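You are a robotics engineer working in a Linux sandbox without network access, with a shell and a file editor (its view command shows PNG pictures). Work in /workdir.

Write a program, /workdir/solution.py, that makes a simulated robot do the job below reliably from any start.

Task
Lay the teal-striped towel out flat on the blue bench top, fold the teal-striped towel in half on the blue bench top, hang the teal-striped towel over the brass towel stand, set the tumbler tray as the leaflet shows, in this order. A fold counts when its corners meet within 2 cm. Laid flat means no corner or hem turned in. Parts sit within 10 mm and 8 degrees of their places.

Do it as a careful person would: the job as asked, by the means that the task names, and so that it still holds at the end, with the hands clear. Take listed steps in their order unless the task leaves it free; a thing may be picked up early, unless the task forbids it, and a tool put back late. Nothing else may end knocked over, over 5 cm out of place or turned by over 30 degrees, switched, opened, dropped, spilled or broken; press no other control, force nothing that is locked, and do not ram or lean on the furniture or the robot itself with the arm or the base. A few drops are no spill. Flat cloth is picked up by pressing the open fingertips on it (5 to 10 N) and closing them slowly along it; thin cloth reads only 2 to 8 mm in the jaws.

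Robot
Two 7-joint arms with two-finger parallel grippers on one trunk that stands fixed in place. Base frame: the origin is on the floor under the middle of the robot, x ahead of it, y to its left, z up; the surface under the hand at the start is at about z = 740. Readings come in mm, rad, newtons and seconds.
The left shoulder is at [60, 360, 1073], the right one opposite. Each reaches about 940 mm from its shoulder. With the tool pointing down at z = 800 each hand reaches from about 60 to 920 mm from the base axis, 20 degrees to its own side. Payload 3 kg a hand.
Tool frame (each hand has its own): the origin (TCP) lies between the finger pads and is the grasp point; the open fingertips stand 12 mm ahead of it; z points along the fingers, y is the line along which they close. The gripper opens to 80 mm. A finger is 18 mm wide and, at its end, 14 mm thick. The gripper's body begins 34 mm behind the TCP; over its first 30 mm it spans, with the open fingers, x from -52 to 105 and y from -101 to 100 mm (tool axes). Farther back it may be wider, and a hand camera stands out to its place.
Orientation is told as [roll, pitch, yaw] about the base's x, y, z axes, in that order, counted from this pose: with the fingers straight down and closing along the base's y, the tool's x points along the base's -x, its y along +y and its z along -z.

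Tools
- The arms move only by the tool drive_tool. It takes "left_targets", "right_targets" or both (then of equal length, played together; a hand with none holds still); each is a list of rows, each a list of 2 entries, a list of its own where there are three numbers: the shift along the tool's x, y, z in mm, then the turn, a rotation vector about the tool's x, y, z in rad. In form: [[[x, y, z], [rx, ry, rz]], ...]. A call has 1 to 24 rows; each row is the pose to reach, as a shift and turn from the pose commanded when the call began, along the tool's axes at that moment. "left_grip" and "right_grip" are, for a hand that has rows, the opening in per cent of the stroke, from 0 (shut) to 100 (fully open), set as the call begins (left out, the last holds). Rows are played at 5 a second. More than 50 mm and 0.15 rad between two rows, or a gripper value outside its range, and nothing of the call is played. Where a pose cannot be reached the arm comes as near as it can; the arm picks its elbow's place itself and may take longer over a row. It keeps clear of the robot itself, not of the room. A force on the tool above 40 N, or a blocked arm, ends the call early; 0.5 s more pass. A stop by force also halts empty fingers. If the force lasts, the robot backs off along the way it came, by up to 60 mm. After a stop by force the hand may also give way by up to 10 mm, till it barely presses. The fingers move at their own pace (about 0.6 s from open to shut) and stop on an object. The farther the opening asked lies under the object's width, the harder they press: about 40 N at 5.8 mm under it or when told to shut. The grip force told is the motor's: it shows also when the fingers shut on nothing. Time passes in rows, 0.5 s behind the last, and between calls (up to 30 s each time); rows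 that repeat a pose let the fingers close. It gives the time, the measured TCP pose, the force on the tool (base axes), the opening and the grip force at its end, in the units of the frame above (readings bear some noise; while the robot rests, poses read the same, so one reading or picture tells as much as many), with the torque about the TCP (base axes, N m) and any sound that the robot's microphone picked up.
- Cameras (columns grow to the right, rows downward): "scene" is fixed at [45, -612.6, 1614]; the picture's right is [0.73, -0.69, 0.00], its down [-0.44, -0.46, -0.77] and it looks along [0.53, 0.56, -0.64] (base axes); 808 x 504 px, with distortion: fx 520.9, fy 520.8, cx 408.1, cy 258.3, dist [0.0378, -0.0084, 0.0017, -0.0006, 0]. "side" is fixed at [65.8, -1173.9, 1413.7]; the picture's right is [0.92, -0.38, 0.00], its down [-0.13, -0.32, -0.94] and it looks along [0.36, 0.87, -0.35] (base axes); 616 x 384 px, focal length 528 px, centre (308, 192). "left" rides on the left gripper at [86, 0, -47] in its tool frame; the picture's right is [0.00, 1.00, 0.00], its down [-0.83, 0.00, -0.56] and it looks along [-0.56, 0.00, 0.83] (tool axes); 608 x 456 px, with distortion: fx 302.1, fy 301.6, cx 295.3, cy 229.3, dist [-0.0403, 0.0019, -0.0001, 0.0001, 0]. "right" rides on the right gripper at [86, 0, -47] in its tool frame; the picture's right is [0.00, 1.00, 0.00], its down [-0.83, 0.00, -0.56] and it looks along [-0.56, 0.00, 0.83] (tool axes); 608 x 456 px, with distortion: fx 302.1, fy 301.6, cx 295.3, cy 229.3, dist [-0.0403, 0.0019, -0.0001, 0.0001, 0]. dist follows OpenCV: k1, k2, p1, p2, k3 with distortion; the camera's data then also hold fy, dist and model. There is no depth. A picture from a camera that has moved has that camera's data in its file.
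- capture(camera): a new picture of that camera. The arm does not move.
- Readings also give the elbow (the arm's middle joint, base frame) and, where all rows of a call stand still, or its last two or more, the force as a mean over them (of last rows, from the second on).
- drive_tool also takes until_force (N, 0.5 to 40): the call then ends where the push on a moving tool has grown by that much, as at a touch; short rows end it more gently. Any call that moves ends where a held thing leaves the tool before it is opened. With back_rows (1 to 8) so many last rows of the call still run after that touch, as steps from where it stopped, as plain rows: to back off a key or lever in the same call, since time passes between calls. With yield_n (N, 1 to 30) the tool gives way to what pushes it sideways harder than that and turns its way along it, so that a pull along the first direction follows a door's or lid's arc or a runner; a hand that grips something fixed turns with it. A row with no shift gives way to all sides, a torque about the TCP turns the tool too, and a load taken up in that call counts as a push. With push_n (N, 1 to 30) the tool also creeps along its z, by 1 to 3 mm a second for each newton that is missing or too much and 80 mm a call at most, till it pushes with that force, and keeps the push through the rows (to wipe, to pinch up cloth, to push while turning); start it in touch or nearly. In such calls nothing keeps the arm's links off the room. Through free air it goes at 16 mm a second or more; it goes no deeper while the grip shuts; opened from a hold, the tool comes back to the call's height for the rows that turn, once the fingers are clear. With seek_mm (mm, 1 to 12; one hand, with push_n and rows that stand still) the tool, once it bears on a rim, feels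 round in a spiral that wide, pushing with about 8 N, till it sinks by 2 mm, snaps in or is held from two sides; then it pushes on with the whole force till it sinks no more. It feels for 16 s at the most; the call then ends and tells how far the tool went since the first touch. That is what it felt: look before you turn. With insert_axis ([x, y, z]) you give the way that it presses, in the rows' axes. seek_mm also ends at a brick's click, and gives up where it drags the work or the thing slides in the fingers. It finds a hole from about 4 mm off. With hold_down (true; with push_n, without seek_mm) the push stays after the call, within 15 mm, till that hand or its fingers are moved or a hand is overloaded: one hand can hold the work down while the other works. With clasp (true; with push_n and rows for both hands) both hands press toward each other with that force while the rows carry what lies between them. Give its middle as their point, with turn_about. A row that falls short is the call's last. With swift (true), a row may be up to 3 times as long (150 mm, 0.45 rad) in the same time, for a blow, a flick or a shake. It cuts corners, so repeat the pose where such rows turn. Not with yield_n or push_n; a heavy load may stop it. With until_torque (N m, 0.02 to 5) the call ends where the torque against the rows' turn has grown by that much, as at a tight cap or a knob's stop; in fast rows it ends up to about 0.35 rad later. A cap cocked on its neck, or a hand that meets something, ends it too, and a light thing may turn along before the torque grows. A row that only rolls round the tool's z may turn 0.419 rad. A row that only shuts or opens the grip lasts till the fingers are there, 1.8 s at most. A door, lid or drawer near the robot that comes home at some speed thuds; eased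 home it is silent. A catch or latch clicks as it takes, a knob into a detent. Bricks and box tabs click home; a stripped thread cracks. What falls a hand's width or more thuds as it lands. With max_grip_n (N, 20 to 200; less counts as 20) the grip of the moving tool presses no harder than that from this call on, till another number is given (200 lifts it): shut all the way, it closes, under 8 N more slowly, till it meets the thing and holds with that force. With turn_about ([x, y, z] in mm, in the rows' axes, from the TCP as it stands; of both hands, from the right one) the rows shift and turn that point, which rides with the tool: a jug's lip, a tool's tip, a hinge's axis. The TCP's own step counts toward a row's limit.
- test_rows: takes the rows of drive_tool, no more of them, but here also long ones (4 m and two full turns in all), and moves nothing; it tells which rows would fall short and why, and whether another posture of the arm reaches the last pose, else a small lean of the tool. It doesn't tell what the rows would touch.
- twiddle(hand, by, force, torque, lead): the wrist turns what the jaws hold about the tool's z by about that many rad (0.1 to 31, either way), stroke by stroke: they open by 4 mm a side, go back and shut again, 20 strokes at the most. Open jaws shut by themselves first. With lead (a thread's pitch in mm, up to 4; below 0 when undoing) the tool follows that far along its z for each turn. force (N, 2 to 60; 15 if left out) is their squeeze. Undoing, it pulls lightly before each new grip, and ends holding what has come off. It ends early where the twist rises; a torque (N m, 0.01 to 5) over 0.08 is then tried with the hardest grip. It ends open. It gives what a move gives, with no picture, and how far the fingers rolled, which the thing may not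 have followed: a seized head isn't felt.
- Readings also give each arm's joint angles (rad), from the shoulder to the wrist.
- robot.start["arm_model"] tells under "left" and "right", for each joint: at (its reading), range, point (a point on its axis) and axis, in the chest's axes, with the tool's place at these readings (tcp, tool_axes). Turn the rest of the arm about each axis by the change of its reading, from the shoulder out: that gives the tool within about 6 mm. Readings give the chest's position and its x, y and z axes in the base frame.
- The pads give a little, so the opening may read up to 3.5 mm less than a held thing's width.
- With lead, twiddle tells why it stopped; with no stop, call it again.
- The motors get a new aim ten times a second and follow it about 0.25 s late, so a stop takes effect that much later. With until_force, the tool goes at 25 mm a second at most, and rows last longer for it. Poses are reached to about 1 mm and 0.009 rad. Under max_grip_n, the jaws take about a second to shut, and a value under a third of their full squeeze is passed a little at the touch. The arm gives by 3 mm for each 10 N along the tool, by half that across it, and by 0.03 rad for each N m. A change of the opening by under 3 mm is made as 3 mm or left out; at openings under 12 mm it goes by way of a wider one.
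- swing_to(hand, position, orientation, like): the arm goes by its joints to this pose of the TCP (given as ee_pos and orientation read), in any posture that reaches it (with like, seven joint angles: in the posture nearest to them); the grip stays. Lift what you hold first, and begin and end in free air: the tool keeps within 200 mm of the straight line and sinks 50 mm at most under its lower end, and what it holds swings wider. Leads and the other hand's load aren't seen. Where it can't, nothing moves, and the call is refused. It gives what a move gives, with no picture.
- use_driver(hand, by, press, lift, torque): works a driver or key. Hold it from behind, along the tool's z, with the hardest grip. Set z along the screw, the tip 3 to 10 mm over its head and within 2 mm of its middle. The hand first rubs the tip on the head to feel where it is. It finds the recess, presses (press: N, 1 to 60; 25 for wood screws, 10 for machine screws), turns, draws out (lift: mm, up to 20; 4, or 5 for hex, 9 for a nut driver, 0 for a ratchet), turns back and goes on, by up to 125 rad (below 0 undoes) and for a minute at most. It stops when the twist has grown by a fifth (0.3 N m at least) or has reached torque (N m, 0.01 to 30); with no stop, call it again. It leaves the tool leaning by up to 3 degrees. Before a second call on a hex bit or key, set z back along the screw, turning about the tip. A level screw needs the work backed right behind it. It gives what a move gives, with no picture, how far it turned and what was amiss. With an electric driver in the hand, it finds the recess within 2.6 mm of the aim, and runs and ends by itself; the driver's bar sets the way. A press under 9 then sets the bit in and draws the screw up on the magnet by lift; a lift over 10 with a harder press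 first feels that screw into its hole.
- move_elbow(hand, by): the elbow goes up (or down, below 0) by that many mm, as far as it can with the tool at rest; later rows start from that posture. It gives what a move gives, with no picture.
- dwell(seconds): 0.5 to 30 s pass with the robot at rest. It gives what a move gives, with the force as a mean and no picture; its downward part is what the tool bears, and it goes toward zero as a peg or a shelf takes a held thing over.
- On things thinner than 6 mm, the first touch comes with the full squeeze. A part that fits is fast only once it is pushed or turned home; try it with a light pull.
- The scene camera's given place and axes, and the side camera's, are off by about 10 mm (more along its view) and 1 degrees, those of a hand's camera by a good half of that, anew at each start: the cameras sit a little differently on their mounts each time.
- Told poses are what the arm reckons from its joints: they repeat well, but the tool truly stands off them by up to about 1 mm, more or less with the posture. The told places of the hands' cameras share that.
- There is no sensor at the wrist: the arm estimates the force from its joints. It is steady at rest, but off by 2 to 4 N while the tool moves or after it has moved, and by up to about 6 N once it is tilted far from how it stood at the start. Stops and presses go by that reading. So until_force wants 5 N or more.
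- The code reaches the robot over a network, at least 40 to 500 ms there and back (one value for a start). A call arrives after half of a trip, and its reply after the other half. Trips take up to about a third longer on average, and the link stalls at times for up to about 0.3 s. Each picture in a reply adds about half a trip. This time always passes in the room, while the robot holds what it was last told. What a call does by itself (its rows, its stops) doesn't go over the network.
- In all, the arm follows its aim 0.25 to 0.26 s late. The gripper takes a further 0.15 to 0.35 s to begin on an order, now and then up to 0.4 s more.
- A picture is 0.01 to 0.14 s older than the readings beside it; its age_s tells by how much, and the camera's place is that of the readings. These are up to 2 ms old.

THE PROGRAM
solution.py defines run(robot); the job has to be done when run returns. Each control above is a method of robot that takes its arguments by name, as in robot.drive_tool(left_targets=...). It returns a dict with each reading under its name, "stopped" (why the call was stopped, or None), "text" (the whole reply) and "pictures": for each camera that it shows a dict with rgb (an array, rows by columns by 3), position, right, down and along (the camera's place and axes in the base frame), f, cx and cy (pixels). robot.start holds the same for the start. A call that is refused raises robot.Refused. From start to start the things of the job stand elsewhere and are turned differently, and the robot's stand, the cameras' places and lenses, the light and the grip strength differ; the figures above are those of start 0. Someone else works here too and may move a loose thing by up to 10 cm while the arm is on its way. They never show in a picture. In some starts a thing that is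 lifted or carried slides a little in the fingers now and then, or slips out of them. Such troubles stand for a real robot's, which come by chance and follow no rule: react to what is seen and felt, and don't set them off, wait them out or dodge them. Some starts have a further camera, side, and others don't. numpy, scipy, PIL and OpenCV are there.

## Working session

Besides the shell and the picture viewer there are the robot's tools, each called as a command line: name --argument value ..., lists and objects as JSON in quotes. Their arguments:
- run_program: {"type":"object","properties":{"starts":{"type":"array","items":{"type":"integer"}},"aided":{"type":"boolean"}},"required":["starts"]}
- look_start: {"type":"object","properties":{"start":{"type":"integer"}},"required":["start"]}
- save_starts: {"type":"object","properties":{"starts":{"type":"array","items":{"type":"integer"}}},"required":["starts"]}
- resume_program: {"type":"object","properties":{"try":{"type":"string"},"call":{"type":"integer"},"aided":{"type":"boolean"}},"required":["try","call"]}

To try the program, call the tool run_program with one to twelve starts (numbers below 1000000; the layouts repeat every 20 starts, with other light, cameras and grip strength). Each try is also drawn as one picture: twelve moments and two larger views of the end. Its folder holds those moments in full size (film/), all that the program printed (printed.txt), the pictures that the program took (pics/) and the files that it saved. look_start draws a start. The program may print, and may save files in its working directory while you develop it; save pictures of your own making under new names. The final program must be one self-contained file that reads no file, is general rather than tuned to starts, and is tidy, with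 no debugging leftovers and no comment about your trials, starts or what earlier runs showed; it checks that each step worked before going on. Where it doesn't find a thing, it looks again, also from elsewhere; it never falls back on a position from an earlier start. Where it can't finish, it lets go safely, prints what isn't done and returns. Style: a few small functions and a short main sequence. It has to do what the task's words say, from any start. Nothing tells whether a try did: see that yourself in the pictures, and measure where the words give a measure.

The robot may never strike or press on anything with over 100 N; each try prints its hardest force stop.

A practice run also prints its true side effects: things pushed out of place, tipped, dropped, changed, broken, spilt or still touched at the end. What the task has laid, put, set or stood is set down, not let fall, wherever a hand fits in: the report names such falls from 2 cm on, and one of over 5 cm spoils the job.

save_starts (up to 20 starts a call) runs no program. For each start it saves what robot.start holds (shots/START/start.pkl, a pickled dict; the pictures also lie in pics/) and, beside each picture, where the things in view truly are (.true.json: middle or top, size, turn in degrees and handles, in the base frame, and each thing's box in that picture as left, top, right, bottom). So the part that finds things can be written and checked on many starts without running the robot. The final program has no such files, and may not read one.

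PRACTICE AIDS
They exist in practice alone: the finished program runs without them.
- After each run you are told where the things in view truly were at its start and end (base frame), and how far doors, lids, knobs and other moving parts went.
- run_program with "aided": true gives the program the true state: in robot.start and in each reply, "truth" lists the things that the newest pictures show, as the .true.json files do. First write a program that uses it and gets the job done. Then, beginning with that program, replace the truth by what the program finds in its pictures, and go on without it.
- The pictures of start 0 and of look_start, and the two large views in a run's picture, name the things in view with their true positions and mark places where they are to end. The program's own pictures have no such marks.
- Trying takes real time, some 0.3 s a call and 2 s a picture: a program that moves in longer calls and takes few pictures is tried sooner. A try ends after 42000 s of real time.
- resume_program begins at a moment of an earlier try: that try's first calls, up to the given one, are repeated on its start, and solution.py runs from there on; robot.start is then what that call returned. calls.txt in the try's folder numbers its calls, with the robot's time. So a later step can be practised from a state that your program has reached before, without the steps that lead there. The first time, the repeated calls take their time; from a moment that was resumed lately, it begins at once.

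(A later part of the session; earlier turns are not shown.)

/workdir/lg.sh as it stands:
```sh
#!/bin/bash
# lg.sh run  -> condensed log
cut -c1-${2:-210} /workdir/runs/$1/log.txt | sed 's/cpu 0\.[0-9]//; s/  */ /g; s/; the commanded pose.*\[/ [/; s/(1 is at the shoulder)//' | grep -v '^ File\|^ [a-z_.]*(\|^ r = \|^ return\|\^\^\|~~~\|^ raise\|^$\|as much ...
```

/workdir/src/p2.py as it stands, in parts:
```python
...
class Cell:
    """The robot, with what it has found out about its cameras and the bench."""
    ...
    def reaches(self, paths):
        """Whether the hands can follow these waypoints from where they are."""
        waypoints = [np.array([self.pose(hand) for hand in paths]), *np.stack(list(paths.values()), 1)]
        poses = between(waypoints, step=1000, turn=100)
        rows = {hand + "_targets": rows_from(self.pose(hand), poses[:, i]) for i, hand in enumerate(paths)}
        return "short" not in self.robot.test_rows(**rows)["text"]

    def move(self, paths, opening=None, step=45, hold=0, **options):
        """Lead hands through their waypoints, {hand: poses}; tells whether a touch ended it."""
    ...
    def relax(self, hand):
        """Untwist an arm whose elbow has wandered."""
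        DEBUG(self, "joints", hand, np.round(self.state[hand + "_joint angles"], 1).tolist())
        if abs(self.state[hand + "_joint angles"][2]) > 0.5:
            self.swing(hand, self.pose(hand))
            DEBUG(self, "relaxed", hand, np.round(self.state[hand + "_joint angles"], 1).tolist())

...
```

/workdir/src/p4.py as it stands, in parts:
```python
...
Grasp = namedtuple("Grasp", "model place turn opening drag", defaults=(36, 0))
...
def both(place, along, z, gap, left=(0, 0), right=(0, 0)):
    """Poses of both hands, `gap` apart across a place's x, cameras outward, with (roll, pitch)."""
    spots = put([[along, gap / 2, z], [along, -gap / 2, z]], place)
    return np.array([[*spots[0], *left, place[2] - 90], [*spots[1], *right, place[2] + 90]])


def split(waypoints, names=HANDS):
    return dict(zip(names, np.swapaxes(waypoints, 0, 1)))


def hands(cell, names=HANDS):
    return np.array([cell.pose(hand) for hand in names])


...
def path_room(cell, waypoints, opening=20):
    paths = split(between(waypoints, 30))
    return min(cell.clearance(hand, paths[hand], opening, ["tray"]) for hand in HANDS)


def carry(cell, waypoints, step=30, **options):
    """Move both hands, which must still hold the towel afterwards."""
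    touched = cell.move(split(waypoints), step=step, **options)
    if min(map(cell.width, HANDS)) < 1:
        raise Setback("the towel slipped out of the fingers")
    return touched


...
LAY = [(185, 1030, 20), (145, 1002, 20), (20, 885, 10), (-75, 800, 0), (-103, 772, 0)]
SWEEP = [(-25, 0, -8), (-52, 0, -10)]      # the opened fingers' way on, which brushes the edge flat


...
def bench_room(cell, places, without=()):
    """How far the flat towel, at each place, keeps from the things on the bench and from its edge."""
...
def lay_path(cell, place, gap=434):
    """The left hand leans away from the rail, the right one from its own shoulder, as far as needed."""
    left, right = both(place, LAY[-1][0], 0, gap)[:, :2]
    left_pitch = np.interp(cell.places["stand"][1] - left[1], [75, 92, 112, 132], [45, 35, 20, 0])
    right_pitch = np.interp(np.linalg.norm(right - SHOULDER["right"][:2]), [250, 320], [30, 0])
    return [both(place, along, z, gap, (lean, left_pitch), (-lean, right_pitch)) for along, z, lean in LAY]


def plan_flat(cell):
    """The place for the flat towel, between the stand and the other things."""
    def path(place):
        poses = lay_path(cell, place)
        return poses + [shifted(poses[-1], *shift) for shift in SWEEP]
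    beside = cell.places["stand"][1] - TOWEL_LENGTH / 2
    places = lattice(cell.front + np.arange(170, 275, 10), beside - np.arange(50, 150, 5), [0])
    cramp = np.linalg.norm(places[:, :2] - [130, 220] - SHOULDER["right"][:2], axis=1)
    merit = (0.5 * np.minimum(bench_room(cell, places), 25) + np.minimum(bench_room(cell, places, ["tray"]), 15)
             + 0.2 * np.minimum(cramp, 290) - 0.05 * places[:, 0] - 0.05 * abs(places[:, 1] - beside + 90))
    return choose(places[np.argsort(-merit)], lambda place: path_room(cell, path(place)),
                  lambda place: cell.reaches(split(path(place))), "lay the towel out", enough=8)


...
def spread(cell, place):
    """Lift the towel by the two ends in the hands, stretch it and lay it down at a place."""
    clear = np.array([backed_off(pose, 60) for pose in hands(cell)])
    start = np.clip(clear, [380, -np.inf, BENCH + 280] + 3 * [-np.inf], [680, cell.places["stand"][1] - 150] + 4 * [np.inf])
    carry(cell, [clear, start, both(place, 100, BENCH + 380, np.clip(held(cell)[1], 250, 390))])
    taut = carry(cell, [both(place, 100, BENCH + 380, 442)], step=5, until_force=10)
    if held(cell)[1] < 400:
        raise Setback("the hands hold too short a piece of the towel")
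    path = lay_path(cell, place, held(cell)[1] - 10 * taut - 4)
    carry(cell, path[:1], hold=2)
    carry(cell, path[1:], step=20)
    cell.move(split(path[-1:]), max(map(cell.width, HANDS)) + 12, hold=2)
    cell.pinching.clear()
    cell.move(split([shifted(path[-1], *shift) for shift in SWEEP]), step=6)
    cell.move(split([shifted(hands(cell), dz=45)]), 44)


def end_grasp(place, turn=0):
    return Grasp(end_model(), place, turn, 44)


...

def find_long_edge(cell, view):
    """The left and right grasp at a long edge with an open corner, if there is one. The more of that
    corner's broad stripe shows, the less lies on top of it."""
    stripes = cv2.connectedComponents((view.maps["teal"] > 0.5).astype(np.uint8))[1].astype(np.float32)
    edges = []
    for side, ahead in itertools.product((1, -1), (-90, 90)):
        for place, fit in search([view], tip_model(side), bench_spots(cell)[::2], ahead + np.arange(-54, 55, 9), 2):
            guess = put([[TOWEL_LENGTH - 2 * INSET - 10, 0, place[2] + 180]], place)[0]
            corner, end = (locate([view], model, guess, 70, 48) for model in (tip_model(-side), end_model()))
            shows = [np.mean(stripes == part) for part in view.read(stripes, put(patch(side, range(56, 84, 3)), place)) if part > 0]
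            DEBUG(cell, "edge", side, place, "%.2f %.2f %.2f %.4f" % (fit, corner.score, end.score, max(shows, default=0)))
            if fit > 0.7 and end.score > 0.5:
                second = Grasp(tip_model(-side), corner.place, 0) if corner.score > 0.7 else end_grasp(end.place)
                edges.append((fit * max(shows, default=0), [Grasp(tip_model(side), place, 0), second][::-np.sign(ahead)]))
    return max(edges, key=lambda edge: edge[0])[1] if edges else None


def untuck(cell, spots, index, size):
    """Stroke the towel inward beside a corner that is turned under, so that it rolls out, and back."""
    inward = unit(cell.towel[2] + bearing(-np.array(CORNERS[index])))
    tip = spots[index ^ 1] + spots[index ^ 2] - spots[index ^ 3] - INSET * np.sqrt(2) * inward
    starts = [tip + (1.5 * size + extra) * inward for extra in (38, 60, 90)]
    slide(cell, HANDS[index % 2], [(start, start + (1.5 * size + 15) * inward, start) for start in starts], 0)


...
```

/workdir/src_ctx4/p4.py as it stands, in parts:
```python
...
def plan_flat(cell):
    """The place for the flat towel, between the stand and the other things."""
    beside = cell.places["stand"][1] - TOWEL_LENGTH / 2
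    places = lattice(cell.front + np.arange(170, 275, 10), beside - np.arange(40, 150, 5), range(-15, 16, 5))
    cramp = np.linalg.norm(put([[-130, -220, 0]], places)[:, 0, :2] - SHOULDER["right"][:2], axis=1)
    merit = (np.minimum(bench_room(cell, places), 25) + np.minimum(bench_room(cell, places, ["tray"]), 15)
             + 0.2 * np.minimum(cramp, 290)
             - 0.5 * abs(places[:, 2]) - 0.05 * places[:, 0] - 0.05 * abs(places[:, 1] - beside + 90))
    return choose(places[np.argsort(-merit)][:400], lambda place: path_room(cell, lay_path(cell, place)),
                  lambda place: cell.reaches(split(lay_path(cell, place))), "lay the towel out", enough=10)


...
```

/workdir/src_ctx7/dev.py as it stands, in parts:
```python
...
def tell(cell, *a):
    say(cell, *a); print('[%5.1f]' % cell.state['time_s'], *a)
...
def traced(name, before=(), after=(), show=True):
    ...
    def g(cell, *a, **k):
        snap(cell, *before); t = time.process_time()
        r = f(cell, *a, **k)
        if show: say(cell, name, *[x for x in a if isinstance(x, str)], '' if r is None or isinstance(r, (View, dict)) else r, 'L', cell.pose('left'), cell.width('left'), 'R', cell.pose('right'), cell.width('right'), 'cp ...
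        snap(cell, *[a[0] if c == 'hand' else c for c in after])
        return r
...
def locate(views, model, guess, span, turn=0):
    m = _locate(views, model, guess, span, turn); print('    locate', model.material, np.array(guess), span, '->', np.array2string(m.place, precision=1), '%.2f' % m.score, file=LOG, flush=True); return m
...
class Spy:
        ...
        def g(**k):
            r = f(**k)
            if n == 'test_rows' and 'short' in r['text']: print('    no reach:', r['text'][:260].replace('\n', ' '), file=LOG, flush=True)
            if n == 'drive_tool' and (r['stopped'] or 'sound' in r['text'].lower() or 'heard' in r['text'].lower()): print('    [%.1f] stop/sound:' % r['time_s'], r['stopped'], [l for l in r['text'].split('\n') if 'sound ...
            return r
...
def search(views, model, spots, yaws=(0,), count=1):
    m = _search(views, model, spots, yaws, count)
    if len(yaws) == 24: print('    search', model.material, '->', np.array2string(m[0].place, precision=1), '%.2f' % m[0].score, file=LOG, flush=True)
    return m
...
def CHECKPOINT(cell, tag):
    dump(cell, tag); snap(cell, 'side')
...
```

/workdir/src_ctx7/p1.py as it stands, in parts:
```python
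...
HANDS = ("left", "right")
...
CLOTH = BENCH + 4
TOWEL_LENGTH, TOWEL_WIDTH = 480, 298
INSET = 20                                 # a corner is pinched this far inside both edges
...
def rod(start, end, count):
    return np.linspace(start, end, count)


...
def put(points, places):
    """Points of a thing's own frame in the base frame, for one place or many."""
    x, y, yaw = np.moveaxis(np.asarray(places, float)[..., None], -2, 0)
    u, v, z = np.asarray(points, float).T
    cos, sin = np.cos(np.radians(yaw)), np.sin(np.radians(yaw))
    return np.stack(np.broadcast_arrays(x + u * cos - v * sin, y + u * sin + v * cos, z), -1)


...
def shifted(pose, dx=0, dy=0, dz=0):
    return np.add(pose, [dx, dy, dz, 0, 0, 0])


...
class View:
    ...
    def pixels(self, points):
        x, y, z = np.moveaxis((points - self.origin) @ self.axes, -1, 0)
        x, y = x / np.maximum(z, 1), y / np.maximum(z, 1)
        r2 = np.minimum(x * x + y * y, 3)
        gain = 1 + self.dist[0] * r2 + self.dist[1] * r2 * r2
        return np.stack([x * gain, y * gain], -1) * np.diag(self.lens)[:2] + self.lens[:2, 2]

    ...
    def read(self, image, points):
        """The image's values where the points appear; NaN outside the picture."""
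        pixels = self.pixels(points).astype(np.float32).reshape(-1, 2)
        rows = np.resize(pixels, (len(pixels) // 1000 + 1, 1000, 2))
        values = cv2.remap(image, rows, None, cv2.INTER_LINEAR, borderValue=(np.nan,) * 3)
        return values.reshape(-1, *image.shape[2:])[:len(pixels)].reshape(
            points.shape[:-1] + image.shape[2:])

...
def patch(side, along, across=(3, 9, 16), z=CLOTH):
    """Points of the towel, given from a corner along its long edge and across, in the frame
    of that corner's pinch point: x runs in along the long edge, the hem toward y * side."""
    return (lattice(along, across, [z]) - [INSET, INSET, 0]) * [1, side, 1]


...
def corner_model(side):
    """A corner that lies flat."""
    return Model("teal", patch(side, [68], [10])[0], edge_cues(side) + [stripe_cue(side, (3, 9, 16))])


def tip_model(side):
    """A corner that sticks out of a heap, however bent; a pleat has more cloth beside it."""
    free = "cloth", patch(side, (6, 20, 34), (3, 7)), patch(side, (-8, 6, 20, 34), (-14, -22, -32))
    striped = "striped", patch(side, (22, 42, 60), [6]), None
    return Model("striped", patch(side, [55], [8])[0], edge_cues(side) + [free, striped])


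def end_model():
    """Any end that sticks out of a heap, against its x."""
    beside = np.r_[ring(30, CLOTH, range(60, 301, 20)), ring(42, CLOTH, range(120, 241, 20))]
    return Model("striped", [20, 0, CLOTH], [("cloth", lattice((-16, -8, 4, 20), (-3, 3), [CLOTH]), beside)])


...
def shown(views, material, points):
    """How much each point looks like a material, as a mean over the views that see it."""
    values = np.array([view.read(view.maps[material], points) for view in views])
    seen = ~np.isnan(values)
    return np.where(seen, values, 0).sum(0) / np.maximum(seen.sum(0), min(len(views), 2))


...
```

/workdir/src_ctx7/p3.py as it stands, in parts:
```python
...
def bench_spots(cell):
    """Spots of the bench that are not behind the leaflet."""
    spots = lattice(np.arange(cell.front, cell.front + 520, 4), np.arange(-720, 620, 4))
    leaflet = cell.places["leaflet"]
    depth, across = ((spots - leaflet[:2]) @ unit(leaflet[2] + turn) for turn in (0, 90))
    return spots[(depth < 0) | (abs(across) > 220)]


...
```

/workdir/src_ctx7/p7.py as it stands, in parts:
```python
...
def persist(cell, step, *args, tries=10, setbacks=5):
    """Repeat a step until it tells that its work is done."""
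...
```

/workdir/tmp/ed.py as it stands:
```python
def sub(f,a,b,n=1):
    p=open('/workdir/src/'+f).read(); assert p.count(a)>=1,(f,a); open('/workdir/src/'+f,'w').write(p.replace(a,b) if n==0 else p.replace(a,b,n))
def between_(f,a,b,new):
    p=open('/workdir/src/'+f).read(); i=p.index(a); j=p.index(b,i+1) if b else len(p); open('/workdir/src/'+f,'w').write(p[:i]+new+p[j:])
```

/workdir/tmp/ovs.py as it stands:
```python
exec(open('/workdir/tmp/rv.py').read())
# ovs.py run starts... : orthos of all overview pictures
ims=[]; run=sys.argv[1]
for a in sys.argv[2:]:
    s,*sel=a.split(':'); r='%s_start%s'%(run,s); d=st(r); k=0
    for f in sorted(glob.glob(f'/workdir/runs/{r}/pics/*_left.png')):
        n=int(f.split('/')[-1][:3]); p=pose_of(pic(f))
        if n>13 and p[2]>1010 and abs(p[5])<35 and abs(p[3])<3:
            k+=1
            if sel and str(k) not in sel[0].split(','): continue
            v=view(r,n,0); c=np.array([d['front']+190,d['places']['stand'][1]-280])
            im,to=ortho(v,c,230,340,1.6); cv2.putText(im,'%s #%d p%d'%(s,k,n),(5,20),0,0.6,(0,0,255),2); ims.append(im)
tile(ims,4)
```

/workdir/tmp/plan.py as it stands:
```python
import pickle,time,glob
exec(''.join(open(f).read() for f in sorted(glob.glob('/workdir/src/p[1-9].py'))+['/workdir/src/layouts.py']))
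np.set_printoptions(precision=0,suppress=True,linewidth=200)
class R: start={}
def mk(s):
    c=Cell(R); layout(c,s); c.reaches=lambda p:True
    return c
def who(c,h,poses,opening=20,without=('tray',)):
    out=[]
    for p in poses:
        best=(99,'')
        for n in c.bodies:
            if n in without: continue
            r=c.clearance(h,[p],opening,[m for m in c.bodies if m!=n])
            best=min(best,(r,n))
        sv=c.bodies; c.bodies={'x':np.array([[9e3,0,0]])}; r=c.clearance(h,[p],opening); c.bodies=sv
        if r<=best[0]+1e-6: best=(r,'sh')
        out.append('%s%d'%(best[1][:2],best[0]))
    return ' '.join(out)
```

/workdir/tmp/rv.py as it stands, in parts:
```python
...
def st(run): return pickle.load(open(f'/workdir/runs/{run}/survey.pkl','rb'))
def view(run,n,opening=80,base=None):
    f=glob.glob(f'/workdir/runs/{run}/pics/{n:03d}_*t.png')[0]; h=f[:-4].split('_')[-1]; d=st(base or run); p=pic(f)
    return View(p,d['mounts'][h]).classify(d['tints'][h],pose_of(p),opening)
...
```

```bash
cd /workdir; cat > tmp/e1.py <<'EOF'
exec(open('/workdir/tmp/ed.py').read())
sub('p4.py','''SWEEP = [(-25, 0, -8), (-52, 0, -10)]      # the opened fingers' way on, which brushes the edge flat
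''','''# The opened fingers' shifts after that, which brush the edge flat: in x, inward and in z.
SWEEP = [(-25, 4, -8), (-52, 7, -10), (-28, 7, 35)]
''')
sub('p4.py','''    return [both(place, along, z, gap, (lean, left_pitch), (-lean, right_pitch)) for along, z, lean in LAY]
''','''    lay = [both(place, along, z, gap, (lean, left_pitch), (-lean, right_pitch)) for along, z, lean in LAY]
    return lay + [np.array([shifted(lay[-1][0], dx, -inward, dz), shifted(lay[-1][1], dx, inward, dz)])
                  for dx, inward, dz in SWEEP]
''')
between_('p4.py','    def path(place):\n        poses = lay_path','    beside = ','')
sub('p4.py','''lambda place: path_room(cell, path(place)),
                  lambda place: cell.reaches(split(path(place))), "lay the towel out"''','''lambda place: path_room(cell, lay_path(cell, place)),
                  lambda place: cell.reaches(split(lay_path(cell, place))), "lay the towel out"''')
between_('p4.py','    carry(cell, path[1:], step=20)\n    cell.move(split(path[-1:]), max','def end_grasp','''    carry(cell, path[1:len(LAY)], step=20)
    cell.move(split([hands(cell)]), max(map(cell.width, HANDS)) + 12, hold=2)
    cell.pinching.clear()
    cell.move(split(path[len(LAY):-1]), step=6)
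    cell.move(split(path[-1:]), 44)


''')
EOF
python3 tmp/e1.py; ./make.sh; python3 - <<'EOF'
exec(open('/workdir/tmp/plan.py').read())
for s in range(20):
    c=mk(s); p=plan_flat(c); poses=lay_path(c,p); print(s,p,bench_room(c,p[None]),bench_room(c,p[None],['tray']), who(c,'left',[q[0] for q in poses[3:]]),'|', who(c,'right',[q[1] for q in poses[3:]]))
EOF
```

```text
1529 solution.py
0 [436. 121.   0.] [-6.] [21.] st16 st12 st16 sh21 st19 | sh60 sh55 sh50 sh43 sh44
1 [554. 121.   0.] [-58.] [26.] st26 st10 st14 st19 st17 | sh60 sh60 sh60 sh60 sh60
2 [496.  40.   0.] [27.] [31.] st23 st12 st16 st24 st18 | sh60 sh55 sh47 sh38 sh41
3 [644.  95.   0.] [28.] [28.] st20 st11 st15 st26 st18 | sh60 sh60 sh60 sh60 sh60
4 [494. 129.   0.] [31.] [31.] st20 st10 st14 sh17 st17 | sh60 sh60 sh60 sh60 sh60
5 [408. -30.   0.] [3.] [26.] st31 st12 st14 st18 st18 | sh29 sh22 sh16 sh8 sh9
6 [394. -28.   0.] [26.] [26.] st22 st10 st14 st24 st18 | sh30 sh24 sh18 sh11 sh11
7 [446.  35.   0.] [29.] [29.] st25 st13 st17 sh21 st20 | sh41 sh34 sh27 sh18 sh19
8 [416.  41.   0.] [33.] [33.] sh35 st21 st18 sh14 sh15 | sh33 sh26 sh20 sh13 sh13
9 [446. 170.   0.] [-19.] [-19.] sh36 sh30 st14 st10 sh12 | ra40 ra45 sh60 sh60 sh60
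10 [476. -63.   0.] [28.] [28.] st51 st43 st42 st26 st43 | sh37 sh29 sh20 sh9 sh11
11 [436. 171.   0.] [11.] [11.] sh32 sh26 sh19 sh10 sh8 | ra33 ra38 ra46 sh60 sh60
12 [486. 140.   0.] [13.] [13.] st16 st12 st17 sh17 st19 | ra39 ra47 sh60 sh60 sh60
13 [548. 101.   0.] [25.] [25.] st25 st13 st17 st24 st20 | ra44 ra51 sh60 sh60 sh60
14 [546.  80.   0.] [31.] [31.] st24 st12 st16 st25 st19 | sh60 sh60 sh60 sh60 sh60
15 [486.  70.   0.] [-2.] [21.] st15 st9 st13 st29 st16 | sh60 sh59 sh51 sh43 sh45
16 [446. 121.   0.] [26.] [26.] st23 st10 st14 st23 st18 | sh60 sh59 sh53 sh46 sh47
17 [516. 166.   0.] [-34.] [21.] st32 st11 st9 st12 st12 | sh60 sh60 sh60 sh60 sh60
18 [446.  96.   0.] [28.] [28.] st26 st14 st17 sh13 sh14 | sh58 sh51 sh45 sh37 sh38
19 [446.  -4.   0.] [26.] [26.] st49 st41 st26 st21 st26 | ra33 sh26 sh19 sh10 sh11
```

```bash
cd /workdir; cat > tmp/e1.py <<'EOF'
exec(open('/workdir/tmp/ed.py').read())
sub('p2.py','[2]) > 0.5:','[2]) > 0.7:')
EOF
python3 tmp/e1.py; cat > src/t.py <<'EOF'
for n in 'plan_flat pinch slide trail spread put_down lay_down untuck smooth take_any_end take_near_edge'.split(): traced(n)
def run(robot):
    cell = Cell(robot)
    try:
        persist(cell, survey); CHECKPOINT(cell, 'survey')
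        cell.lifts = ['edge', 'edge']
        persist(cell, flat_step, tries=7, setbacks=3)
        tell(cell, 'FLAT', cell.lifts[2:])
    except Setback as e:
        tell(cell, 'NOT FLAT', e, cell.lifts[2:])
    except Exception as e:
        print(traceback.format_exc())
EOF
./make.sh src/dev.py src/t.py
cat > tmp/t3.py <<'EOF'
exec(open('/workdir/tmp/rv.py').read())
def DEBUG(c,*a): print('   ',*a)
class R: start={}
for r,n in (('045_start12',118),('045_start6',120),('045_start6',269),('045_start3',90),('045_start6',19)):
    d=st(r); c=Cell(R); c.front=d['front']; c.places=d['places']; t=time.time()
    print(r,n); e=find_long_edge(c,view(r,n,0)); print(e and [(g.place,g.opening) for g in e], time.time()-t)
EOF
python3 tmp/t3.py
```

```text
1613 solution.py
045_start12 118
    edge 1 [383.8 379.6 -84.9] 0.89 0.81 0.74 0.0008
    edge 1 [384.3  12.4 -61.9] 0.56 0.37 0.37 0.0000
    edge 1 [578.7 -68.8  84.6] 0.89 0.87 0.82 0.0049
    edge 1 [384.5 -60.7  17.9] 0.85 0.00 0.00 0.0009
    edge -1 [604.  366.7 -87.4] 0.87 0.89 0.86 0.0040
    edge -1 [384.6 377.9 -22.6] 0.80 0.00 0.00 0.0011
    edge -1 [378.8 -47.3  63.5] 0.75 0.98 0.89 0.0049
    edge -1 [387.9 322.3  62.4] 0.58 0.00 0.00 0.0011
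[(array([604.1, 365.7, 276.3]), 36), (array([578.7, -68.8,  84.6]), 36)] 0.7635793685913086
045_start6 120
    edge 1 [281.4 171.4 -85.7] 0.82 0.85 0.89 0.0042
    edge 1 [ 288.4 -193.   -65.8] 0.72 0.25 0.25 0.0000
    edge 1 [ 283.8 -261.6   53.4] 0.72 0.48 0.56 0.0000
    edge 1 [436.6 119.9  91.3] 0.59 0.00 0.00 0.0000
    edge -1 [ 477.2  199.1 -122.2] 0.79 0.54 0.69 0.0042
    edge -1 [ 343.3 -171.7 -129.3] 0.68 0.00 0.00 0.0000
    edge -1 [ 293.2 -265.6   99.1] 0.85 0.82 0.87 0.0026
    edge -1 [ 290.3 -191.6   65. ] 0.64 0.70 0.96 0.0000
[(array([281.4, 171.4, -85.7]), 36), (array([ 292.9, -266.2,   98.5]), 36)] 0.6280462741851807
045_start6 269
    edge 1 [256.6 167.9 -80.7] 0.92 0.86 0.86 0.0008
    edge 1 [ 293.9 -221.2  -57.3] 0.64 0.07 0.08 0.0000
    edge 1 [ 292.6 -278.7   11.8] 0.89 0.00 0.00 0.0000
    edge 1 [ 464.1 -275.4   85.7] 0.81 0.79 0.79 0.0039
    edge -1 [483.7 157.  -88.9] 0.79 0.81 0.82 0.0041
    edge -1 [237.9 167.2 -79.2] 0.73 0.49 0.86 0.0008
    edge -1 [ 296.7 -284.    95.2] 0.86 0.92 0.92 0.0039
    edge -1 [265.8  96.6  71.9] 0.62 0.00 0.00 0.0000
[(array([256.3, 168.1, 279.9]), 36), (array([ 296.7, -284. ,   95.2]), 36)] 0.7015507221221924
045_start3 90
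    edge 1 [602.6  89.3 -60.1] 0.97 0.08 0.00 0.0000
    edge 1 [ 651.2  129.2 -148.3] 0.71 0.00 0.00 0.0005
    edge 1 [723.8   2.4  76.2] 0.88 0.00 0.00 0.0017
    edge 1 [679.6 -10.   45.9] 0.67 0.00 0.00 0.0000
    edge -1 [643.2 133.  -84.2] 0.77 0.60 0.66 0.0019
    edge -1 [717.9  80.5 -81.7] 0.75 0.39 0.41 0.0017
    edge -1 [602.5  96.7  57.3] 0.81 0.00 0.00 0.0000
    edge -1 [675.7 -10.  116.1] 0.66 0.00 0.00 0.0000
[(array([643.2, 133. , -84.2]), 36), (array([ 683.6, -312.6,   90.4]), 44)] 0.4045400619506836
045_start6 19
    edge 1 [ 331.5   78.8 -102. ] 0.86 0.00 0.00 0.0012
    edge 1 [305.4 -37.7 -37.6] 0.69 0.00 0.00 0.0000
    edge 1 [ 279.8 -113.2   43.8] 0.55 0.00 0.00 0.0005
    edge 1 [410.3  47.3 146.1] 0.51 0.00 0.00 0.0000
    edge -1 [327.9  78.8 -17.1] 0.81 0.00 0.00 0.0000
    edge -1 [366.5  69.2 -45.1] 0.55 0.00 0.00 0.0000
    edge -1 [ 345.5 -140.8  138.9] 0.86 0.00 0.00 0.0000
    edge -1 [ 297.6 -124.6   67.7] 0.83 0.00 0.00 0.0005
None 0.29531168937683105
```

```bash
cd /workdir; cat > tmp/e1.py <<'EOF'
exec(open('/workdir/tmp/ed.py').read())
between_('p4.py','def find_long_edge(','def untuck(','''def stripe_shown(view, place, side):
    """How many pixels show of the broad stripe that begins near a corner."""
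    parts = cv2.connectedComponents((view.maps["teal"] > 0.5).astype(np.uint8))[1]
    columns, rows = np.clip(view.pixels(put(patch(side, range(56, 84, 3)), place)), 0, np.flip(parts.shape) - 1).astype(int).T
    return max((np.sum(parts == part) for part in set(parts[rows, columns]) - {0}), default=0)


def find_long_edge(cell, view):
    """The left and right grasp at a long edge with an open corner, if there is one. The more of
    a corner's broad stripe shows, the less lies on top of it."""
    edges = []
    for side, ahead in itertools.product((1, -1), (-90, 90)):
        for place, fit in search([view], corner_model(side), bench_spots(cell), ahead + np.arange(-54, 55, 6), 2):
            guess = put([[TOWEL_LENGTH - 2 * INSET - 10, 0, place[2] + 180]], place)[0]
            corner, end = (locate([view], model, guess, 70, 48) for model in (corner_model(-side), end_model()))
            cloth = shown([view], "cloth", rod([*place[:2], CLOTH], [*end.place[:2], CLOTH], 30)).mean()
            DEBUG(cell, "edge", side, place, "%.2f %.2f %.2f %.2f" % (fit, corner.score, end.score, cloth), stripe_shown(view, place, side), stripe_shown(view, corner.place, -side))
            if min(fit, end.score, cloth) > 0.55:
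                square = corner.score > 0.7
                second = Grasp(tip_model(-side), corner.place, 0) if square else end_grasp(end.place)
                stripes = stripe_shown(view, place, side) + square * stripe_shown(view, corner.place, -side)
                edges.append((stripes, [Grasp(tip_model(side), place, 0), second][::-np.sign(ahead)]))
    return max(edges, key=lambda edge: edge[0])[1] if edges else None


''')
EOF
python3 tmp/e1.py; ./make.sh src/dev.py src/t.py; python3 tmp/t3.py
```

```text
1621 solution.py
045_start12 118
    edge 1 [383.4 377.9 -82.7] 0.93 0.77 0.72 0.99 231 1351
    edge 1 [ 477.1  367.2 -106.3] 0.43 0.77 0.76 0.97 1113 1351
    edge 1 [579.8 -70.7  83.3] 0.86 0.87 0.82 0.97 1351 1113
    edge 1 [379.4 -61.5  90.9] 0.48 0.54 0.93 0.97 1351 1113
    edge -1 [604.4 368.  -90. ] 0.86 0.86 0.84 0.98 1113 1351
    edge -1 [371.7 379.2 -72.6] 0.54 0.82 0.89 0.95 1113 1351
    edge -1 [383.  -62.7  95.4] 0.77 0.93 0.93 0.98 1351 231
    edge -1 [594.2 -70.7  97.1] 0.41 0.42 0.82 0.97 1351 1113
[(array([605.1, 367.9, 272.5]), 36), (array([579.8, -70.7,  83.3]), 36)] 0.6781740188598633
045_start6 120
    edge 1 [281.5 167.5 -86. ] 0.93 0.79 0.89 0.95 1176 719
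    edge 1 [324.  166.  -92.5] 0.51 0.79 0.89 0.95 1176 719
    edge 1 [378.5 -50.4 156.3] 0.60 0.00 0.00 0.26 328 0
    edge 1 [ 341.8 -167.7  128.4] 0.47 0.00 0.00 0.17 719 0
    edge -1 [ 471.3  190.4 -105.7] 0.71 0.47 0.89 0.72 1176 719
    edge -1 [269.6 167.9 -89.9] 0.55 0.41 0.88 0.97 1176 719
    edge -1 [ 292.3 -265.8   99.3] 0.79 0.93 0.87 0.98 719 1176
    edge -1 [364.6 -85.8 141.1] 0.53 0.00 0.00 0.22 328 0
[(array([281.5, 167.5, -86. ]), 36), (array([ 292.3, -265.5,  100.2]), 36)] 0.4609041213989258
045_start6 269
    edge 1 [256.2 164.4 -70.8] 0.68 0.59 0.84 0.93 232 1091
    edge 1 [309.1 155.4 -96.8] 0.41 0.89 0.88 0.94 1147 1091
    edge 1 [ 465.3 -279.    84.1] 0.83 0.82 0.79 0.97 1091 1147
    edge 1 [ 359.9 -276.7  107.3] 0.40 0.66 0.92 0.93 1091 232
    edge -1 [485.  159.4 -91.5] 0.82 0.83 0.81 0.96 1147 1091
    edge -1 [242.1 159.8 -69.9] 0.66 0.79 0.87 0.95 232 1091
    edge -1 [ 295.6 -278.7   89.1] 0.89 0.68 0.92 0.96 1091 232
    edge -1 [ 382.9 -277.7   70.2] 0.43 0.37 0.89 0.95 1091 1147
[(array([484.8, 159.3, 269.9]), 36), (array([ 465.3, -279. ,   84.1]), 36)] 0.615286111831665
045_start3 90
    edge 1 [ 714.3   88.1 -127.2] 0.47 0.00 0.00 0.14 463 0
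    edge 1 [620.  143.2 -39.7] 0.38 0.00 0.00 0.07 513 0
    edge 1 [722.8   0.8  71.7] 0.76 0.00 0.00 0.12 463 0
    edge 1 [611.9  65.2  51.8] 0.40 0.00 0.00 0.02 513 0
    edge -1 [717.7  83.6 -74.1] 0.49 0.00 0.00 0.17 463 0
    edge -1 [643.8 134.2 -86.3] 0.44 0.19 0.66 0.40 513 414
    edge -1 [602.5  88.7  30. ] 0.61 0.00 0.00 0.05 513 0
    edge -1 [731.1   1.3  96. ] 0.48 0.00 0.00 0.11 463 0
None 0.3198666572570801
045_start6 19
    edge 1 [ 330.7   80.9 -101.6] 0.83 0.00 0.00 0.05 341 0
    edge 1 [302.3 -31.4 -71.5] 0.39 0.00 0.36 0.28 140 0
    edge 1 [ 278.6 -114.1   50.8] 0.42 0.00 0.00 0.00 140 0
    edge 1 [415.4 -50.   84.8] 0.30 0.00 0.00 0.30 68 0
    edge -1 [336.3  74.7 -84. ] 0.44 0.00 0.00 0.08 341 0
    edge -1 [409.7  44.7 -90.8] 0.42 0.00 0.00 0.18 68 0
    edge -1 [ 296.3 -123.5   67.2] 0.60 0.00 0.00 0.05 140 0
    edge -1 [302.8 -11.3  64. ] 0.48 0.00 0.00 0.07 341 0
None 0.25926852226257324
```

run_program --starts '[3,5,6,9,11,12,13,17]'

```text
start 3: the program ran to its end; ended at 398 s after 205 calls; force stops 0; side effects: none; picture: runs/048_start3/film.png
truly, at the start (base frame, mm): teal-striped towel middle [614.0, 87.0, 760.0], its own corners [[484.0, 23.0, 743.0], [598.0, 62.0, 743.0], [721.0, 75.0, 762.0], [536.0, 245.0, 744.0]], 33% lying open; blue bench top top [815.0, 20.0, 740.0], turned -90.0 degrees; tumbler tray middle [548.0, -314.0, 744.0], turned 85.0 degrees; round mat middle [838.0, -199.0, 784.0], turned -18.0 degrees; tooth glass middle [678.0, -288.0, 783.0], turned -87.0 degrees; round mat middle [824.0, -241.0, 784.0], turned -18.0 degrees; tooth glass middle [719.0, -385.0, 783.0], turned -122.0 degrees
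truly, at the end (base frame, mm): teal-striped towel middle [617.0, 99.0, 743.0], its own corners [[459.0, -134.0, 743.0], [749.0, -140.0, 743.0], [776.0, 324.0, 743.0], [490.0, 340.0, 751.0]], 98% lying open; blue bench top top [815.0, 20.0, 740.0], turned -90.0 degrees; tumbler tray middle [548.0, -314.0, 744.0], turned 85.0 degrees; round mat middle [838.0, -199.0, 784.0], turned -18.0 degrees; tooth glass middle [678.0, -288.0, 783.0], turned -87.0 degrees; round mat middle [824.0, -241.0, 784.0], turned -18.0 degrees; tooth glass middle [719.0, -385.0, 783.0], turned -122.0 degrees
[397.3] NOT FLAT it kept coming out wrong ['diagonal', 'diagonal', 'edge']

start 5: the program ran to its end; ended at 334 s after 204 calls; force stops 0; side effects: none; picture: runs/048_start5/film.png
truly, at the start (base frame, mm): 
truly, at the end (base frame, mm): 
[150.9] SETBACK there is no room to pinch the towel flat_step>pinch>go>choose
[160.3] SETBACK there is no room to pinch the towel flat_step>pinch>go>choose
[325.2] SETBACK an arm did not reach its pose flat_step>spread>move
[334.2] NOT FLAT an arm did not reach its pose ['diagonal', 'edge', 'edge', 'diagonal', 'edge']

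start 6: the program ran to its end; ended at 253 s after 168 calls; force stops 0; side effects: none; picture: runs/048_start6/film.png
truly, at the start (base frame, mm): 
truly, at the end (base frame, mm): 
[128.4] SETBACK there is no room to pinch the towel flat_step>pinch>go>choose
[138.4] SETBACK there is no room to pinch the towel flat_step>pinch>go>choose
[253.1] SETBACK there is no room to pinch the towel flat_step>pinch>go>choose
[253.1] NOT FLAT there is no room to pinch the towel ['diagonal', 'edge', 'edge', 'diagonal', 'edge']

start 9: the program ran to its end; ended at 220 s after 150 calls; force stops 0; side effects: none; picture: runs/048_start9/film.png
truly, at the start (base frame, mm): 
truly, at the end (base frame, mm): 
[147.6] SETBACK there is no room to pinch the towel flat_step>pinch>go>choose
[219.4] FLAT ['diagonal', 'edge', 'edge']

start 11: the program ran to its end; ended at 191 s after 125 calls; force stops 0; side effects: none; picture: runs/048_start11/film.png
truly, at the start (base frame, mm): 
truly, at the end (base frame, mm): 
[191.2] FLAT ['diagonal', 'edge']

start 12: the program ran to its end; ended at 236 s after 157 calls; force stops 0; side effects: none; picture: runs/048_start12/film.png
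truly, at the start (base frame, mm): 
truly, at the end (base frame, mm): 
[235.6] NOT FLAT it kept coming out wrong ['diagonal', 'edge']

start 13: the program ran to its end; ended at 421 s after 210 calls; force stops 0; side effects: none; picture: runs/048_start13/film.png
truly, at the start (base frame, mm): 
truly, at the end (base frame, mm): 
[158.6] SETBACK there is no room to pinch the towel flat_step>pinch>go>choose
[172.3] SETBACK there is no room to pinch the towel flat_step>pinch>go>choose
[420.4] NOT FLAT there is no room to pinch the towel ['diagonal', 'edge', 'edge', 'diagonal', 'edge']

start 17: the program ran to its end; ended at 226 s after 141 calls; force stops 0; side effects: none; picture: runs/048_start17/film.png
truly, at the start (base frame, mm): 
truly, at the end (base frame, mm): 
[226.1] FLAT ['diagonal', 'edge']
```

```bash
cd /workdir; python3 tmp/ovs.py 048 3 5 6 9; cp tmp/s.png tmp/a.png; python3 tmp/ovs.py 048 11 12 13 17; for s in 5 6; do echo == $s; ./lg.sh 048_start$s 170| grep -v "locate\|joints\|relaxed" | cut -c1-170 | head -90; done
```

```text
== 5
[ 10.7] CHECKPOINT survey
[ 18.9] flat [0.79, 0.79, 0.71, 0.45] [297. 238. 224. 297.] [ 336. -7. 327. -213. 563. -50. 346. -221.]
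[ 18.9] plan_flat [406. -29. 0.] L [ 334. -48. 1134. 0. 9. 0.] 0.0 R [ 420. -450. 1121. -0. 0. 32.] 80.0 
[ 42.6] pinch right L [ 422. 450. 1119. -0. 0. -33.] 80.0 R [ 326. -217. 758. 0. 10. -5.] 4.2 
[ 42.6] take_any_end right L [ 422. 450. 1119. -0. 0. -33.] 80.0 R [ 326. -217. 758. 0. 10. -5.] 4.2 
[ 58.7] trail right L [ 420. 450. 1120. 0. -0. -33.] 80.0 R [ 381. -207. 839. 0. -0. 90.] 4.0 
[ 76.6] pinch left L [ 420. 80. 755. 0. -0. -144.] 4.3 R [ 381. -206. 839. 0. -0. 90.] 4.0 
[ 82.5] put_down L [ 420. 80. 755. 0. -0. -144.] 4.3 R [ 360. -207. 807. 0. -1. 90.] 43.9 
[100.1] trail left L [382. 111. 840. 0. -0. -90.] 4.0 R [ 423. -449. 1120. -0. 0. 33.] 80.0 
[117.2] pinch right L [382. 111. 840. 0. -0. -90.] 4.0 R [ 351. -164. 756. -0. -0. 121.] 6.1 
[138.5] spread L [274. 184. 806. -0. 45. -90.] 44.1 R [ 274. -241. 807. 0. 22. 90.] 43.9 
[146.7] flat [0.55, 0.66, 0.82, 0.88] [249. 243. 249. 243.] [ 267. 200. 269. -258. 259. 199. 257. -249.]
[146.7] plan_flat [406. -29. 0.] L [ 362. -29. 1134. 0. 9. 0.] 0.0 R [ 420. -451. 1120. -0. -0. 32.] 80.0 
[146.7] edge 1 [302. 10. -18.] 0.58 0.00 0.00 0.06 301 0
[146.7] edge 1 [267. 200. -37.] 0.55 0.00 0.00 0.07 615 0
[146.7] edge 1 [ 257. -250. 42.] 0.88 0.00 0.00 0.03 511 0
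[146.7] edge 1 [ 480. -147. 111.] 0.77 0.83 0.93 0.93 216 615
[146.7] edge -1 [259. 199. -20.] 0.83 0.00 0.00 0.06 615 0
[146.7] edge -1 [307. 34. -43.] 0.44 0.00 0.00 0.07 301 0
[146.7] edge -1 [ 268. -254. 57.] 0.64 0.00 0.00 0.06 511 0
[146.7] edge -1 [ 455. -159. 92.] 0.36 0.00 0.00 0.31 216 0
[150.9] SETBACK there is no room to pinch the towel flat_step>pinch>go>choose
[150.9] Traceback (most recent call last):
 if step(cell, *args):
 way = cell.go(hand, ways, grasp.opening, "pinch the towel", ["tray"], 12)
 way = choose(ways, lambda way: self.clearance(hand, between(way, 25), opening, without),
 usable, what, enough)
<run_path>.OutOfReach: there is no room to pinch the towel
[150.9] lay_down L [ 420. 450. 1120. 0. 0. -32.] 0.0 R [ 420. -450. 1120. 0. -0. 33.] 80.0 
[156.0] flat [0.53, 0.64, 0.84, 0.87] [249. 241. 249. 241.] [ 266. 201. 270. -259. 257. 200. 256. -249.]
[156.0] plan_flat [406. -29. 0.] L [ 413. -30. 1135. 0. 16. 0.] 0.0 R [ 420. -450. 1120. 0. -0. 32.] 80.0 
[156.0] edge 1 [265. 201. -35.] 0.53 0.00 0.00 0.07 567 0
[156.0] edge 1 [313. 31. -49.] 0.38 0.00 0.00 0.08 298 0
[156.0] edge 1 [ 257. -249. 40.] 0.87 0.00 0.00 0.03 466 0
[156.0] edge 1 [ 481. -146. 110.] 0.79 0.84 0.92 0.93 250 567
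[156.0] edge -1 [257. 199. -21.] 0.84 0.00 0.00 0.06 567 0
[156.0] edge -1 [307. 36. -45.] 0.43 0.00 0.00 0.07 298 0
[156.0] edge -1 [ 270. -258. 53.] 0.64 0.00 0.00 0.03 466 0
[156.0] edge -1 [ 469. -152. 93.] 0.37 0.00 0.00 0.34 250 0
[160.3] SETBACK there is no room to pinch the towel flat_step>pinch>go>choose
[160.3] Traceback (most recent call last):
 if step(cell, *args):
 way = cell.go(hand, ways, grasp.opening, "pinch the towel", ["tray"], 12)
 way = choose(ways, lambda way: self.clearance(hand, between(way, 25), opening, without),
 usable, what, enough)
<run_path>.OutOfReach: there is no room to pinch the towel
[160.3] lay_down L [ 420. 450. 1120. 0. 0. -33.] 0.0 R [ 420. -450. 1120. 0. -0. 33.] 80.0 
[166.0] flat [0.7, 0.64, 0.81, 0.89] [246. 244. 66. 246.] [ 300. 11. 272. -257. 261. 200. 259. -250.]
[166.0] plan_flat [406. -29. 0.] L [ 315. -28. 1126. 0. 2. 0.] 0.0 R [ 420. -450. 1120. 0. -0. 32.] 80.0 
[179.9] pinch right L [ 421. 449. 1119. -0. 0. -32.] 80.0 R [ 275. -236. 761. 0. 20. 51.] 4.8 
[179.9] take_any_end right L [ 421. 449. 1119. -0. 0. -32.] 80.0 R [ 275. -236. 761. 0. 20. 51.] 4.8 
[196.8] trail right L [ 419. 450. 1120. -0. -0. -32.] 80.0 R [ 380. -210. 840. 0. 0. 90.] 4.5 
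[210.4] pinch left L [343. 59. 758. 0. -0. -96.] 6.0 R [ 380. -209. 840. 0. 0. 90.] 4.5 
[216.3] put_down L [343. 58. 759. 0. -0. -96.] 5.5 R [ 359. -208. 820. 0. -0. 89.] 43.5 
[233.1] trail left L [381. 111. 840. -0. -0. -90.] 5.2 R [ 419. -449. 1121. -0. 0. 32.] 79.5 
[249.2] pinch right L [381. 112. 840. -0. -0. -90.] 5.2 R [454. -73. 759. -0. 0. 173.] 4.3 
[272.7] spread L [275. 184. 806. -1. 45. -90.] 44.4 R [ 274. -242. 807. 0. 22. 90.] 44.2 
[281.8] flat [0.4, 0.76, 0.79, 0.87] [ 55. 199. 78. 199.] [ 280. 194. 257. -240. 474. 134. 308. -270.]
[281.8] plan_flat [406. -29. 0.] L [ 314. -29. 1125. 0. 2. 0.] 0.0 R [ 421. -448. 1121. 0. -0. 33.] 80.0 
[281.8] edge 1 [279. 195. -96.] 0.40 0.76 0.92 0.96 1143 919
[281.8] edge 1 [ 264. -141. -81.] 0.39 0.00 0.00 0.10 919 0
[281.8] edge 1 [ 308. -270. 62.] 0.87 0.79 0.77 0.96 919 1143
[281.8] edge 1 [ 238. -235. 83.] 0.39 0.40 0.85 0.40 919 1143
[281.8] edge -1 [ 474. 134. -105.] 0.79 0.87 0.87 0.97 1143 919
[281.8] edge -1 [277. 191. -89.] 0.41 0.87 0.91 0.95 1143 919
[281.8] edge -1 [ 258. -240. 71.] 0.76 0.38 0.77 0.93 919 1143
[281.8] edge -1 [ 311. -268. 74.] 0.38 0.39 0.77 0.97 919 1143
[293.8] pinch left L [ 473. 125. 757. 0. 10. -102.] 4.3 R [ 421. -448. 1121. 0. -0. 33.] 80.0 
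[305.9] pinch right L [ 473. 125. 757. 0. 10. -102.] 4.3 R [ 321. -257. 758. 0. 10. 63.] 3.9 
[325.2] SETBACK an arm did not reach its pose flat_step>spread>move
[325.2] Traceback (most recent call last):
 if step(cell, *args):
<run_path>.OutOfReach: an arm did not reach its pose
[325.2] lay_down L [249. 194. 760. -1. 47. -90.] 16.3 R [ 248. -248. 760. 1. 23. 90.] 16.2 
[334.2] NOT FLAT an arm did not reach its pose ['diagonal', 'edge', 'edge', 'diagonal', 'edge']
== 6
[ 8.9] CHECKPOINT survey
[ 17.1] flat [0.82, 0.59, 0.42, 0.41] [308. 302. 302. 308.] [ 331. 81. 296. -123. 348. 78. 279. -114.]
[ 17.1] plan_flat [396. -28. 0.] L [ 336. -48. 1134. 0. 9. 0.] 0.0 R [ 420. -449. 1120. -0. 0. 32.] 80.1 
[ 30.5] pinch right L [ 423. 450. 1119. 0. -0. -33.] 80.1 R [ 298. -128. 756. 0. 0. 1.] 4.2 
[ 30.5] take_any_end right L [ 423. 450. 1119. 0. -0. -33.] 80.1 R [ 298. -128. 756. 0. 0. 1.] 4.2 
[ 45.2] trail right L [ 420. 450. 1120. 0. -0. -33.] 80.1 R [ 380. -206. 838. 0. -1. 90.] 4.2 
[ 56.0] pinch left L [349. 67. 758. 1. -0. -76.] 6.3 R [ 380. -206. 838. 0. -1. 90.] 4.2 
[ 61.8] put_down L [349. 67. 758. 1. -0. -76.] 6.3 R [ 357. -206. 807. 0. -1. 90.] 44.1 
[ 78.1] trail left L [381. 113. 841. -0. 0. -90.] 5.2 R [ 422. -449. 1120. 0. 0. 33.] 80.1 
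[ 90.3] pinch right L [380. 113. 841. -0. 0. -90.] 5.2 R [402. -97. 756. 0. -1. 66.] 3.8 
[116.3] spread L [265. 183. 806. -0. 45. -90.] 44.1 R [ 265. -239. 807. -0. 26. 89.] 44.4 
[124.2] flat [0.86, 0.37, 0.9, 0.8] [219. 225. 219. 225.] [ 230. 216. 481. -140. 261. 240. 509. -123.]
[124.2] plan_flat [396. -28. 0.] L [ 352. -29. 1134. 0. 9. 0.] 0.0 R [ 422. -448. 1120. -0. 0. 33.] 80.1 
[124.2] edge 1 [230. 216. -65.] 0.86 0.40 0.69 0.96 747 683
[124.2] edge 1 [268. 243. -66.] 0.50 0.38 0.77 0.97 747 683
[124.2] edge 1 [ 509. -123. 118.] 0.80 0.89 0.90 0.97 683 747
[124.2] edge 1 [330. 169. 149.] 0.41 0.00 0.00 0.30 747 0
[124.2] edge -1 [261. 240. -63.] 0.89 0.80 0.77 0.96 747 683
[124.2] edge -1 [399. 153. -91.] 0.65 0.38 0.95 0.87 6 102
[124.2] edge -1 [255. 138. 59.] 0.39 0.00 0.00 0.10 747 0
[124.2] edge -1 [ 420. -174. 98.] 0.38 0.50 0.78 0.97 683 747
[128.4] SETBACK there is no room to pinch the towel flat_step>pinch>go>choose
[128.4] Traceback (most recent call last):
 if step(cell, *args):
 way = cell.go(hand, ways, grasp.opening, "pinch the towel", ["tray"], 12)
 way = choose(ways, lambda way: self.clearance(hand, between(way, 25), opening, without),
 usable, what, enough)
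<run_path>.OutOfReach: there is no room to pinch the towel
[128.4] lay_down L [ 420. 451. 1120. -0. -0. -32.] 0.0 R [ 422. -448. 1120. -0. 0. 33.] 80.1 
[133.6] flat [0.86, 0.4, 0.86, 0.83] [218. 225. 218. 225.] [ 228. 217. 480. -140. 261. 240. 508. -123.]
[133.6] plan_flat [396. -28. 0.] L [ 400. -27. 1136. 0. 16. 0.] 0.0 R [ 420. -450. 1120. 0. -0. 33.] 80.1 
[133.6] edge 1 [228. 217. -65.] 0.86 0.39 0.67 0.96 678 748
[133.6] edge 1 [265. 241. -67.] 0.49 0.39 0.80 0.97 678 748
[133.6] edge 1 [ 508. -123. 119.] 0.83 0.86 0.90 0.98 748 678
[133.6] edge 1 [ 449. -158. 139.] 0.40 0.41 0.00 0.31 748 678
[133.6] edge -1 [261. 240. -62.] 0.86 0.83 0.80 0.97 678 748
[133.6] edge -1 [398. 154. -94.] 0.71 0.37 0.95 0.86 15 107
[133.6] edge -1 [ 483. -138. 100.] 0.40 0.00 0.00 0.39 748 0
[133.6] edge -1 [ 419. -174. 100.] 0.39 0.50 0.84 0.97 748 678
[138.4] SETBACK there is no room to pinch the towel flat_step>pinch>go>choose
[138.4] Traceback (most recent call last):
 if step(cell, *args):
 way = cell.go(hand, ways, grasp.opening, "pinch the towel", ["tray"], 12)
 way = choose(ways, lambda way: self.clearance(hand, between(way, 25), opening, without),
 usable, what, enough)
<run_path>.OutOfReach: there is no room to pinch the towel
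[138.4] lay_down L [ 420. 450. 1120. -0. 0. -32.] 0.0 R [ 420. -450. 1120. 0. -0. 33.] 80.1 
[142.8] flat [0.86, 0.37, 0.89, 0.78] [220. 244. 220. 244.] [ 232. 216. 497. -130. 261. 241. 509. -123.]
[142.8] plan_flat [396. -28. 0.] L [ 303. -28. 1124. 0. 2. -0.] 0.0 R [ 420. -450. 1120. -0. 0. 32.] 80.1 
[158.1] pinch right L [ 420. 450. 1120. 0. 0. -32.] 79.4 R [ 301. -234. 760. 0. 10. 14.] 3.8 
[158.1] take_any_end right L [ 420. 450. 1120. 0. 0. -32.] 79.4 R [ 301. -234. 760. 0. 10. 14.] 3.8 
[173.5] trail right L [ 420. 450. 1121. 0. 0. -32.] 79.4 R [ 380. -207. 840. -0. -0. 90.] 3.8 
[186.1] pinch left L [307. 24. 756. 0. -0. -98.] 4.2 R [ 380. -208. 840. -0. -0. 90.] 3.8 
[191.8] put_down L [306. 24. 756. 0. -0. -98.] 4.2 R [ 358. -208. 808. -0. -0. 90.] 43.8 
[208.1] trail left L [380. 110. 839. -0. -1. -90.] 4.2 R [ 421. -449. 1120. 0. 0. 32.] 79.8 
[220.0] pinch right L [380. 110. 839. -0. -1. -90.] 4.2 R [ 380. -207. 757. 0. 10. 25.] 4.5 
[241.0] spread L [265. 185. 807. 0. 45. -90.] 44.1 R [ 265. -241. 807. 0. 26. 90.] 44.4 
[248.9] flat [0.41, 0.69, 0.77, 0.81] [334. 321. 186. 334.] [ 304. -128. 261. -240. 480. 97. 477. -157.]
[248.9] plan_flat [396. -28. 0.] L [ 303. -29. 1126. 0. 2. -0.] 0.0 R [ 420. -450. 1120. 0. 0. 33.] 80.1 
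[248.9] edge 1 [ 303. -127. -75.] 0.42 0.07 0.31 0.26 1191 8
[248.9] edge 1 [468. 104. -92.] 0.38 0.00 0.00 0.31 278 0
[248.9] edge 1 [ 477. -157. 110.] 0.81 0.68 0.95 0.89 1191 87
[248.9] edge 1 [ 250. -236. 90.] 0.42 0.05 0.89 0.11 1191 87
[248.9] edge -1 [ 481. 97. -105.] 0.77 0.25 0.69 0.90 278 15
[248.9] edge -1 [ 448. -69. -115.] 0.38 0.00 0.00 0.33 1191 0
[248.9] edge -1 [ 261. -240. 85.] 0.69 0.44 0.87 0.20 1191 0
[248.9] edge -1 [ 311. -212. 133.] 0.44 0.00 0.00 0.13 1191 0
[253.1] SETBACK there is no room to pinch the towel flat_step>pinch>go>choose
[253.1] Traceback (most recent call last):
 if step(cell, *args):
 way = cell.go(hand, ways, grasp.opening, "pinch the towel", ["tray"], 12)
 way = choose(ways, lambda way: self.clearance(hand, between(way, 25), opening, without),
 usable, what, enough)
<run_path>.OutOfReach: there is no room to pinch the towel
[253.1] lay_down L [ 420. 450. 1120. -0. 0. -32.] 0.0 R [ 420. -450. 1120. 0. 0. 33.] 80.1 
[253.1] NOT FLAT there is no room to pinch the towel ['diagonal', 'edge', 'edge', 'diagonal', 'edge']
```

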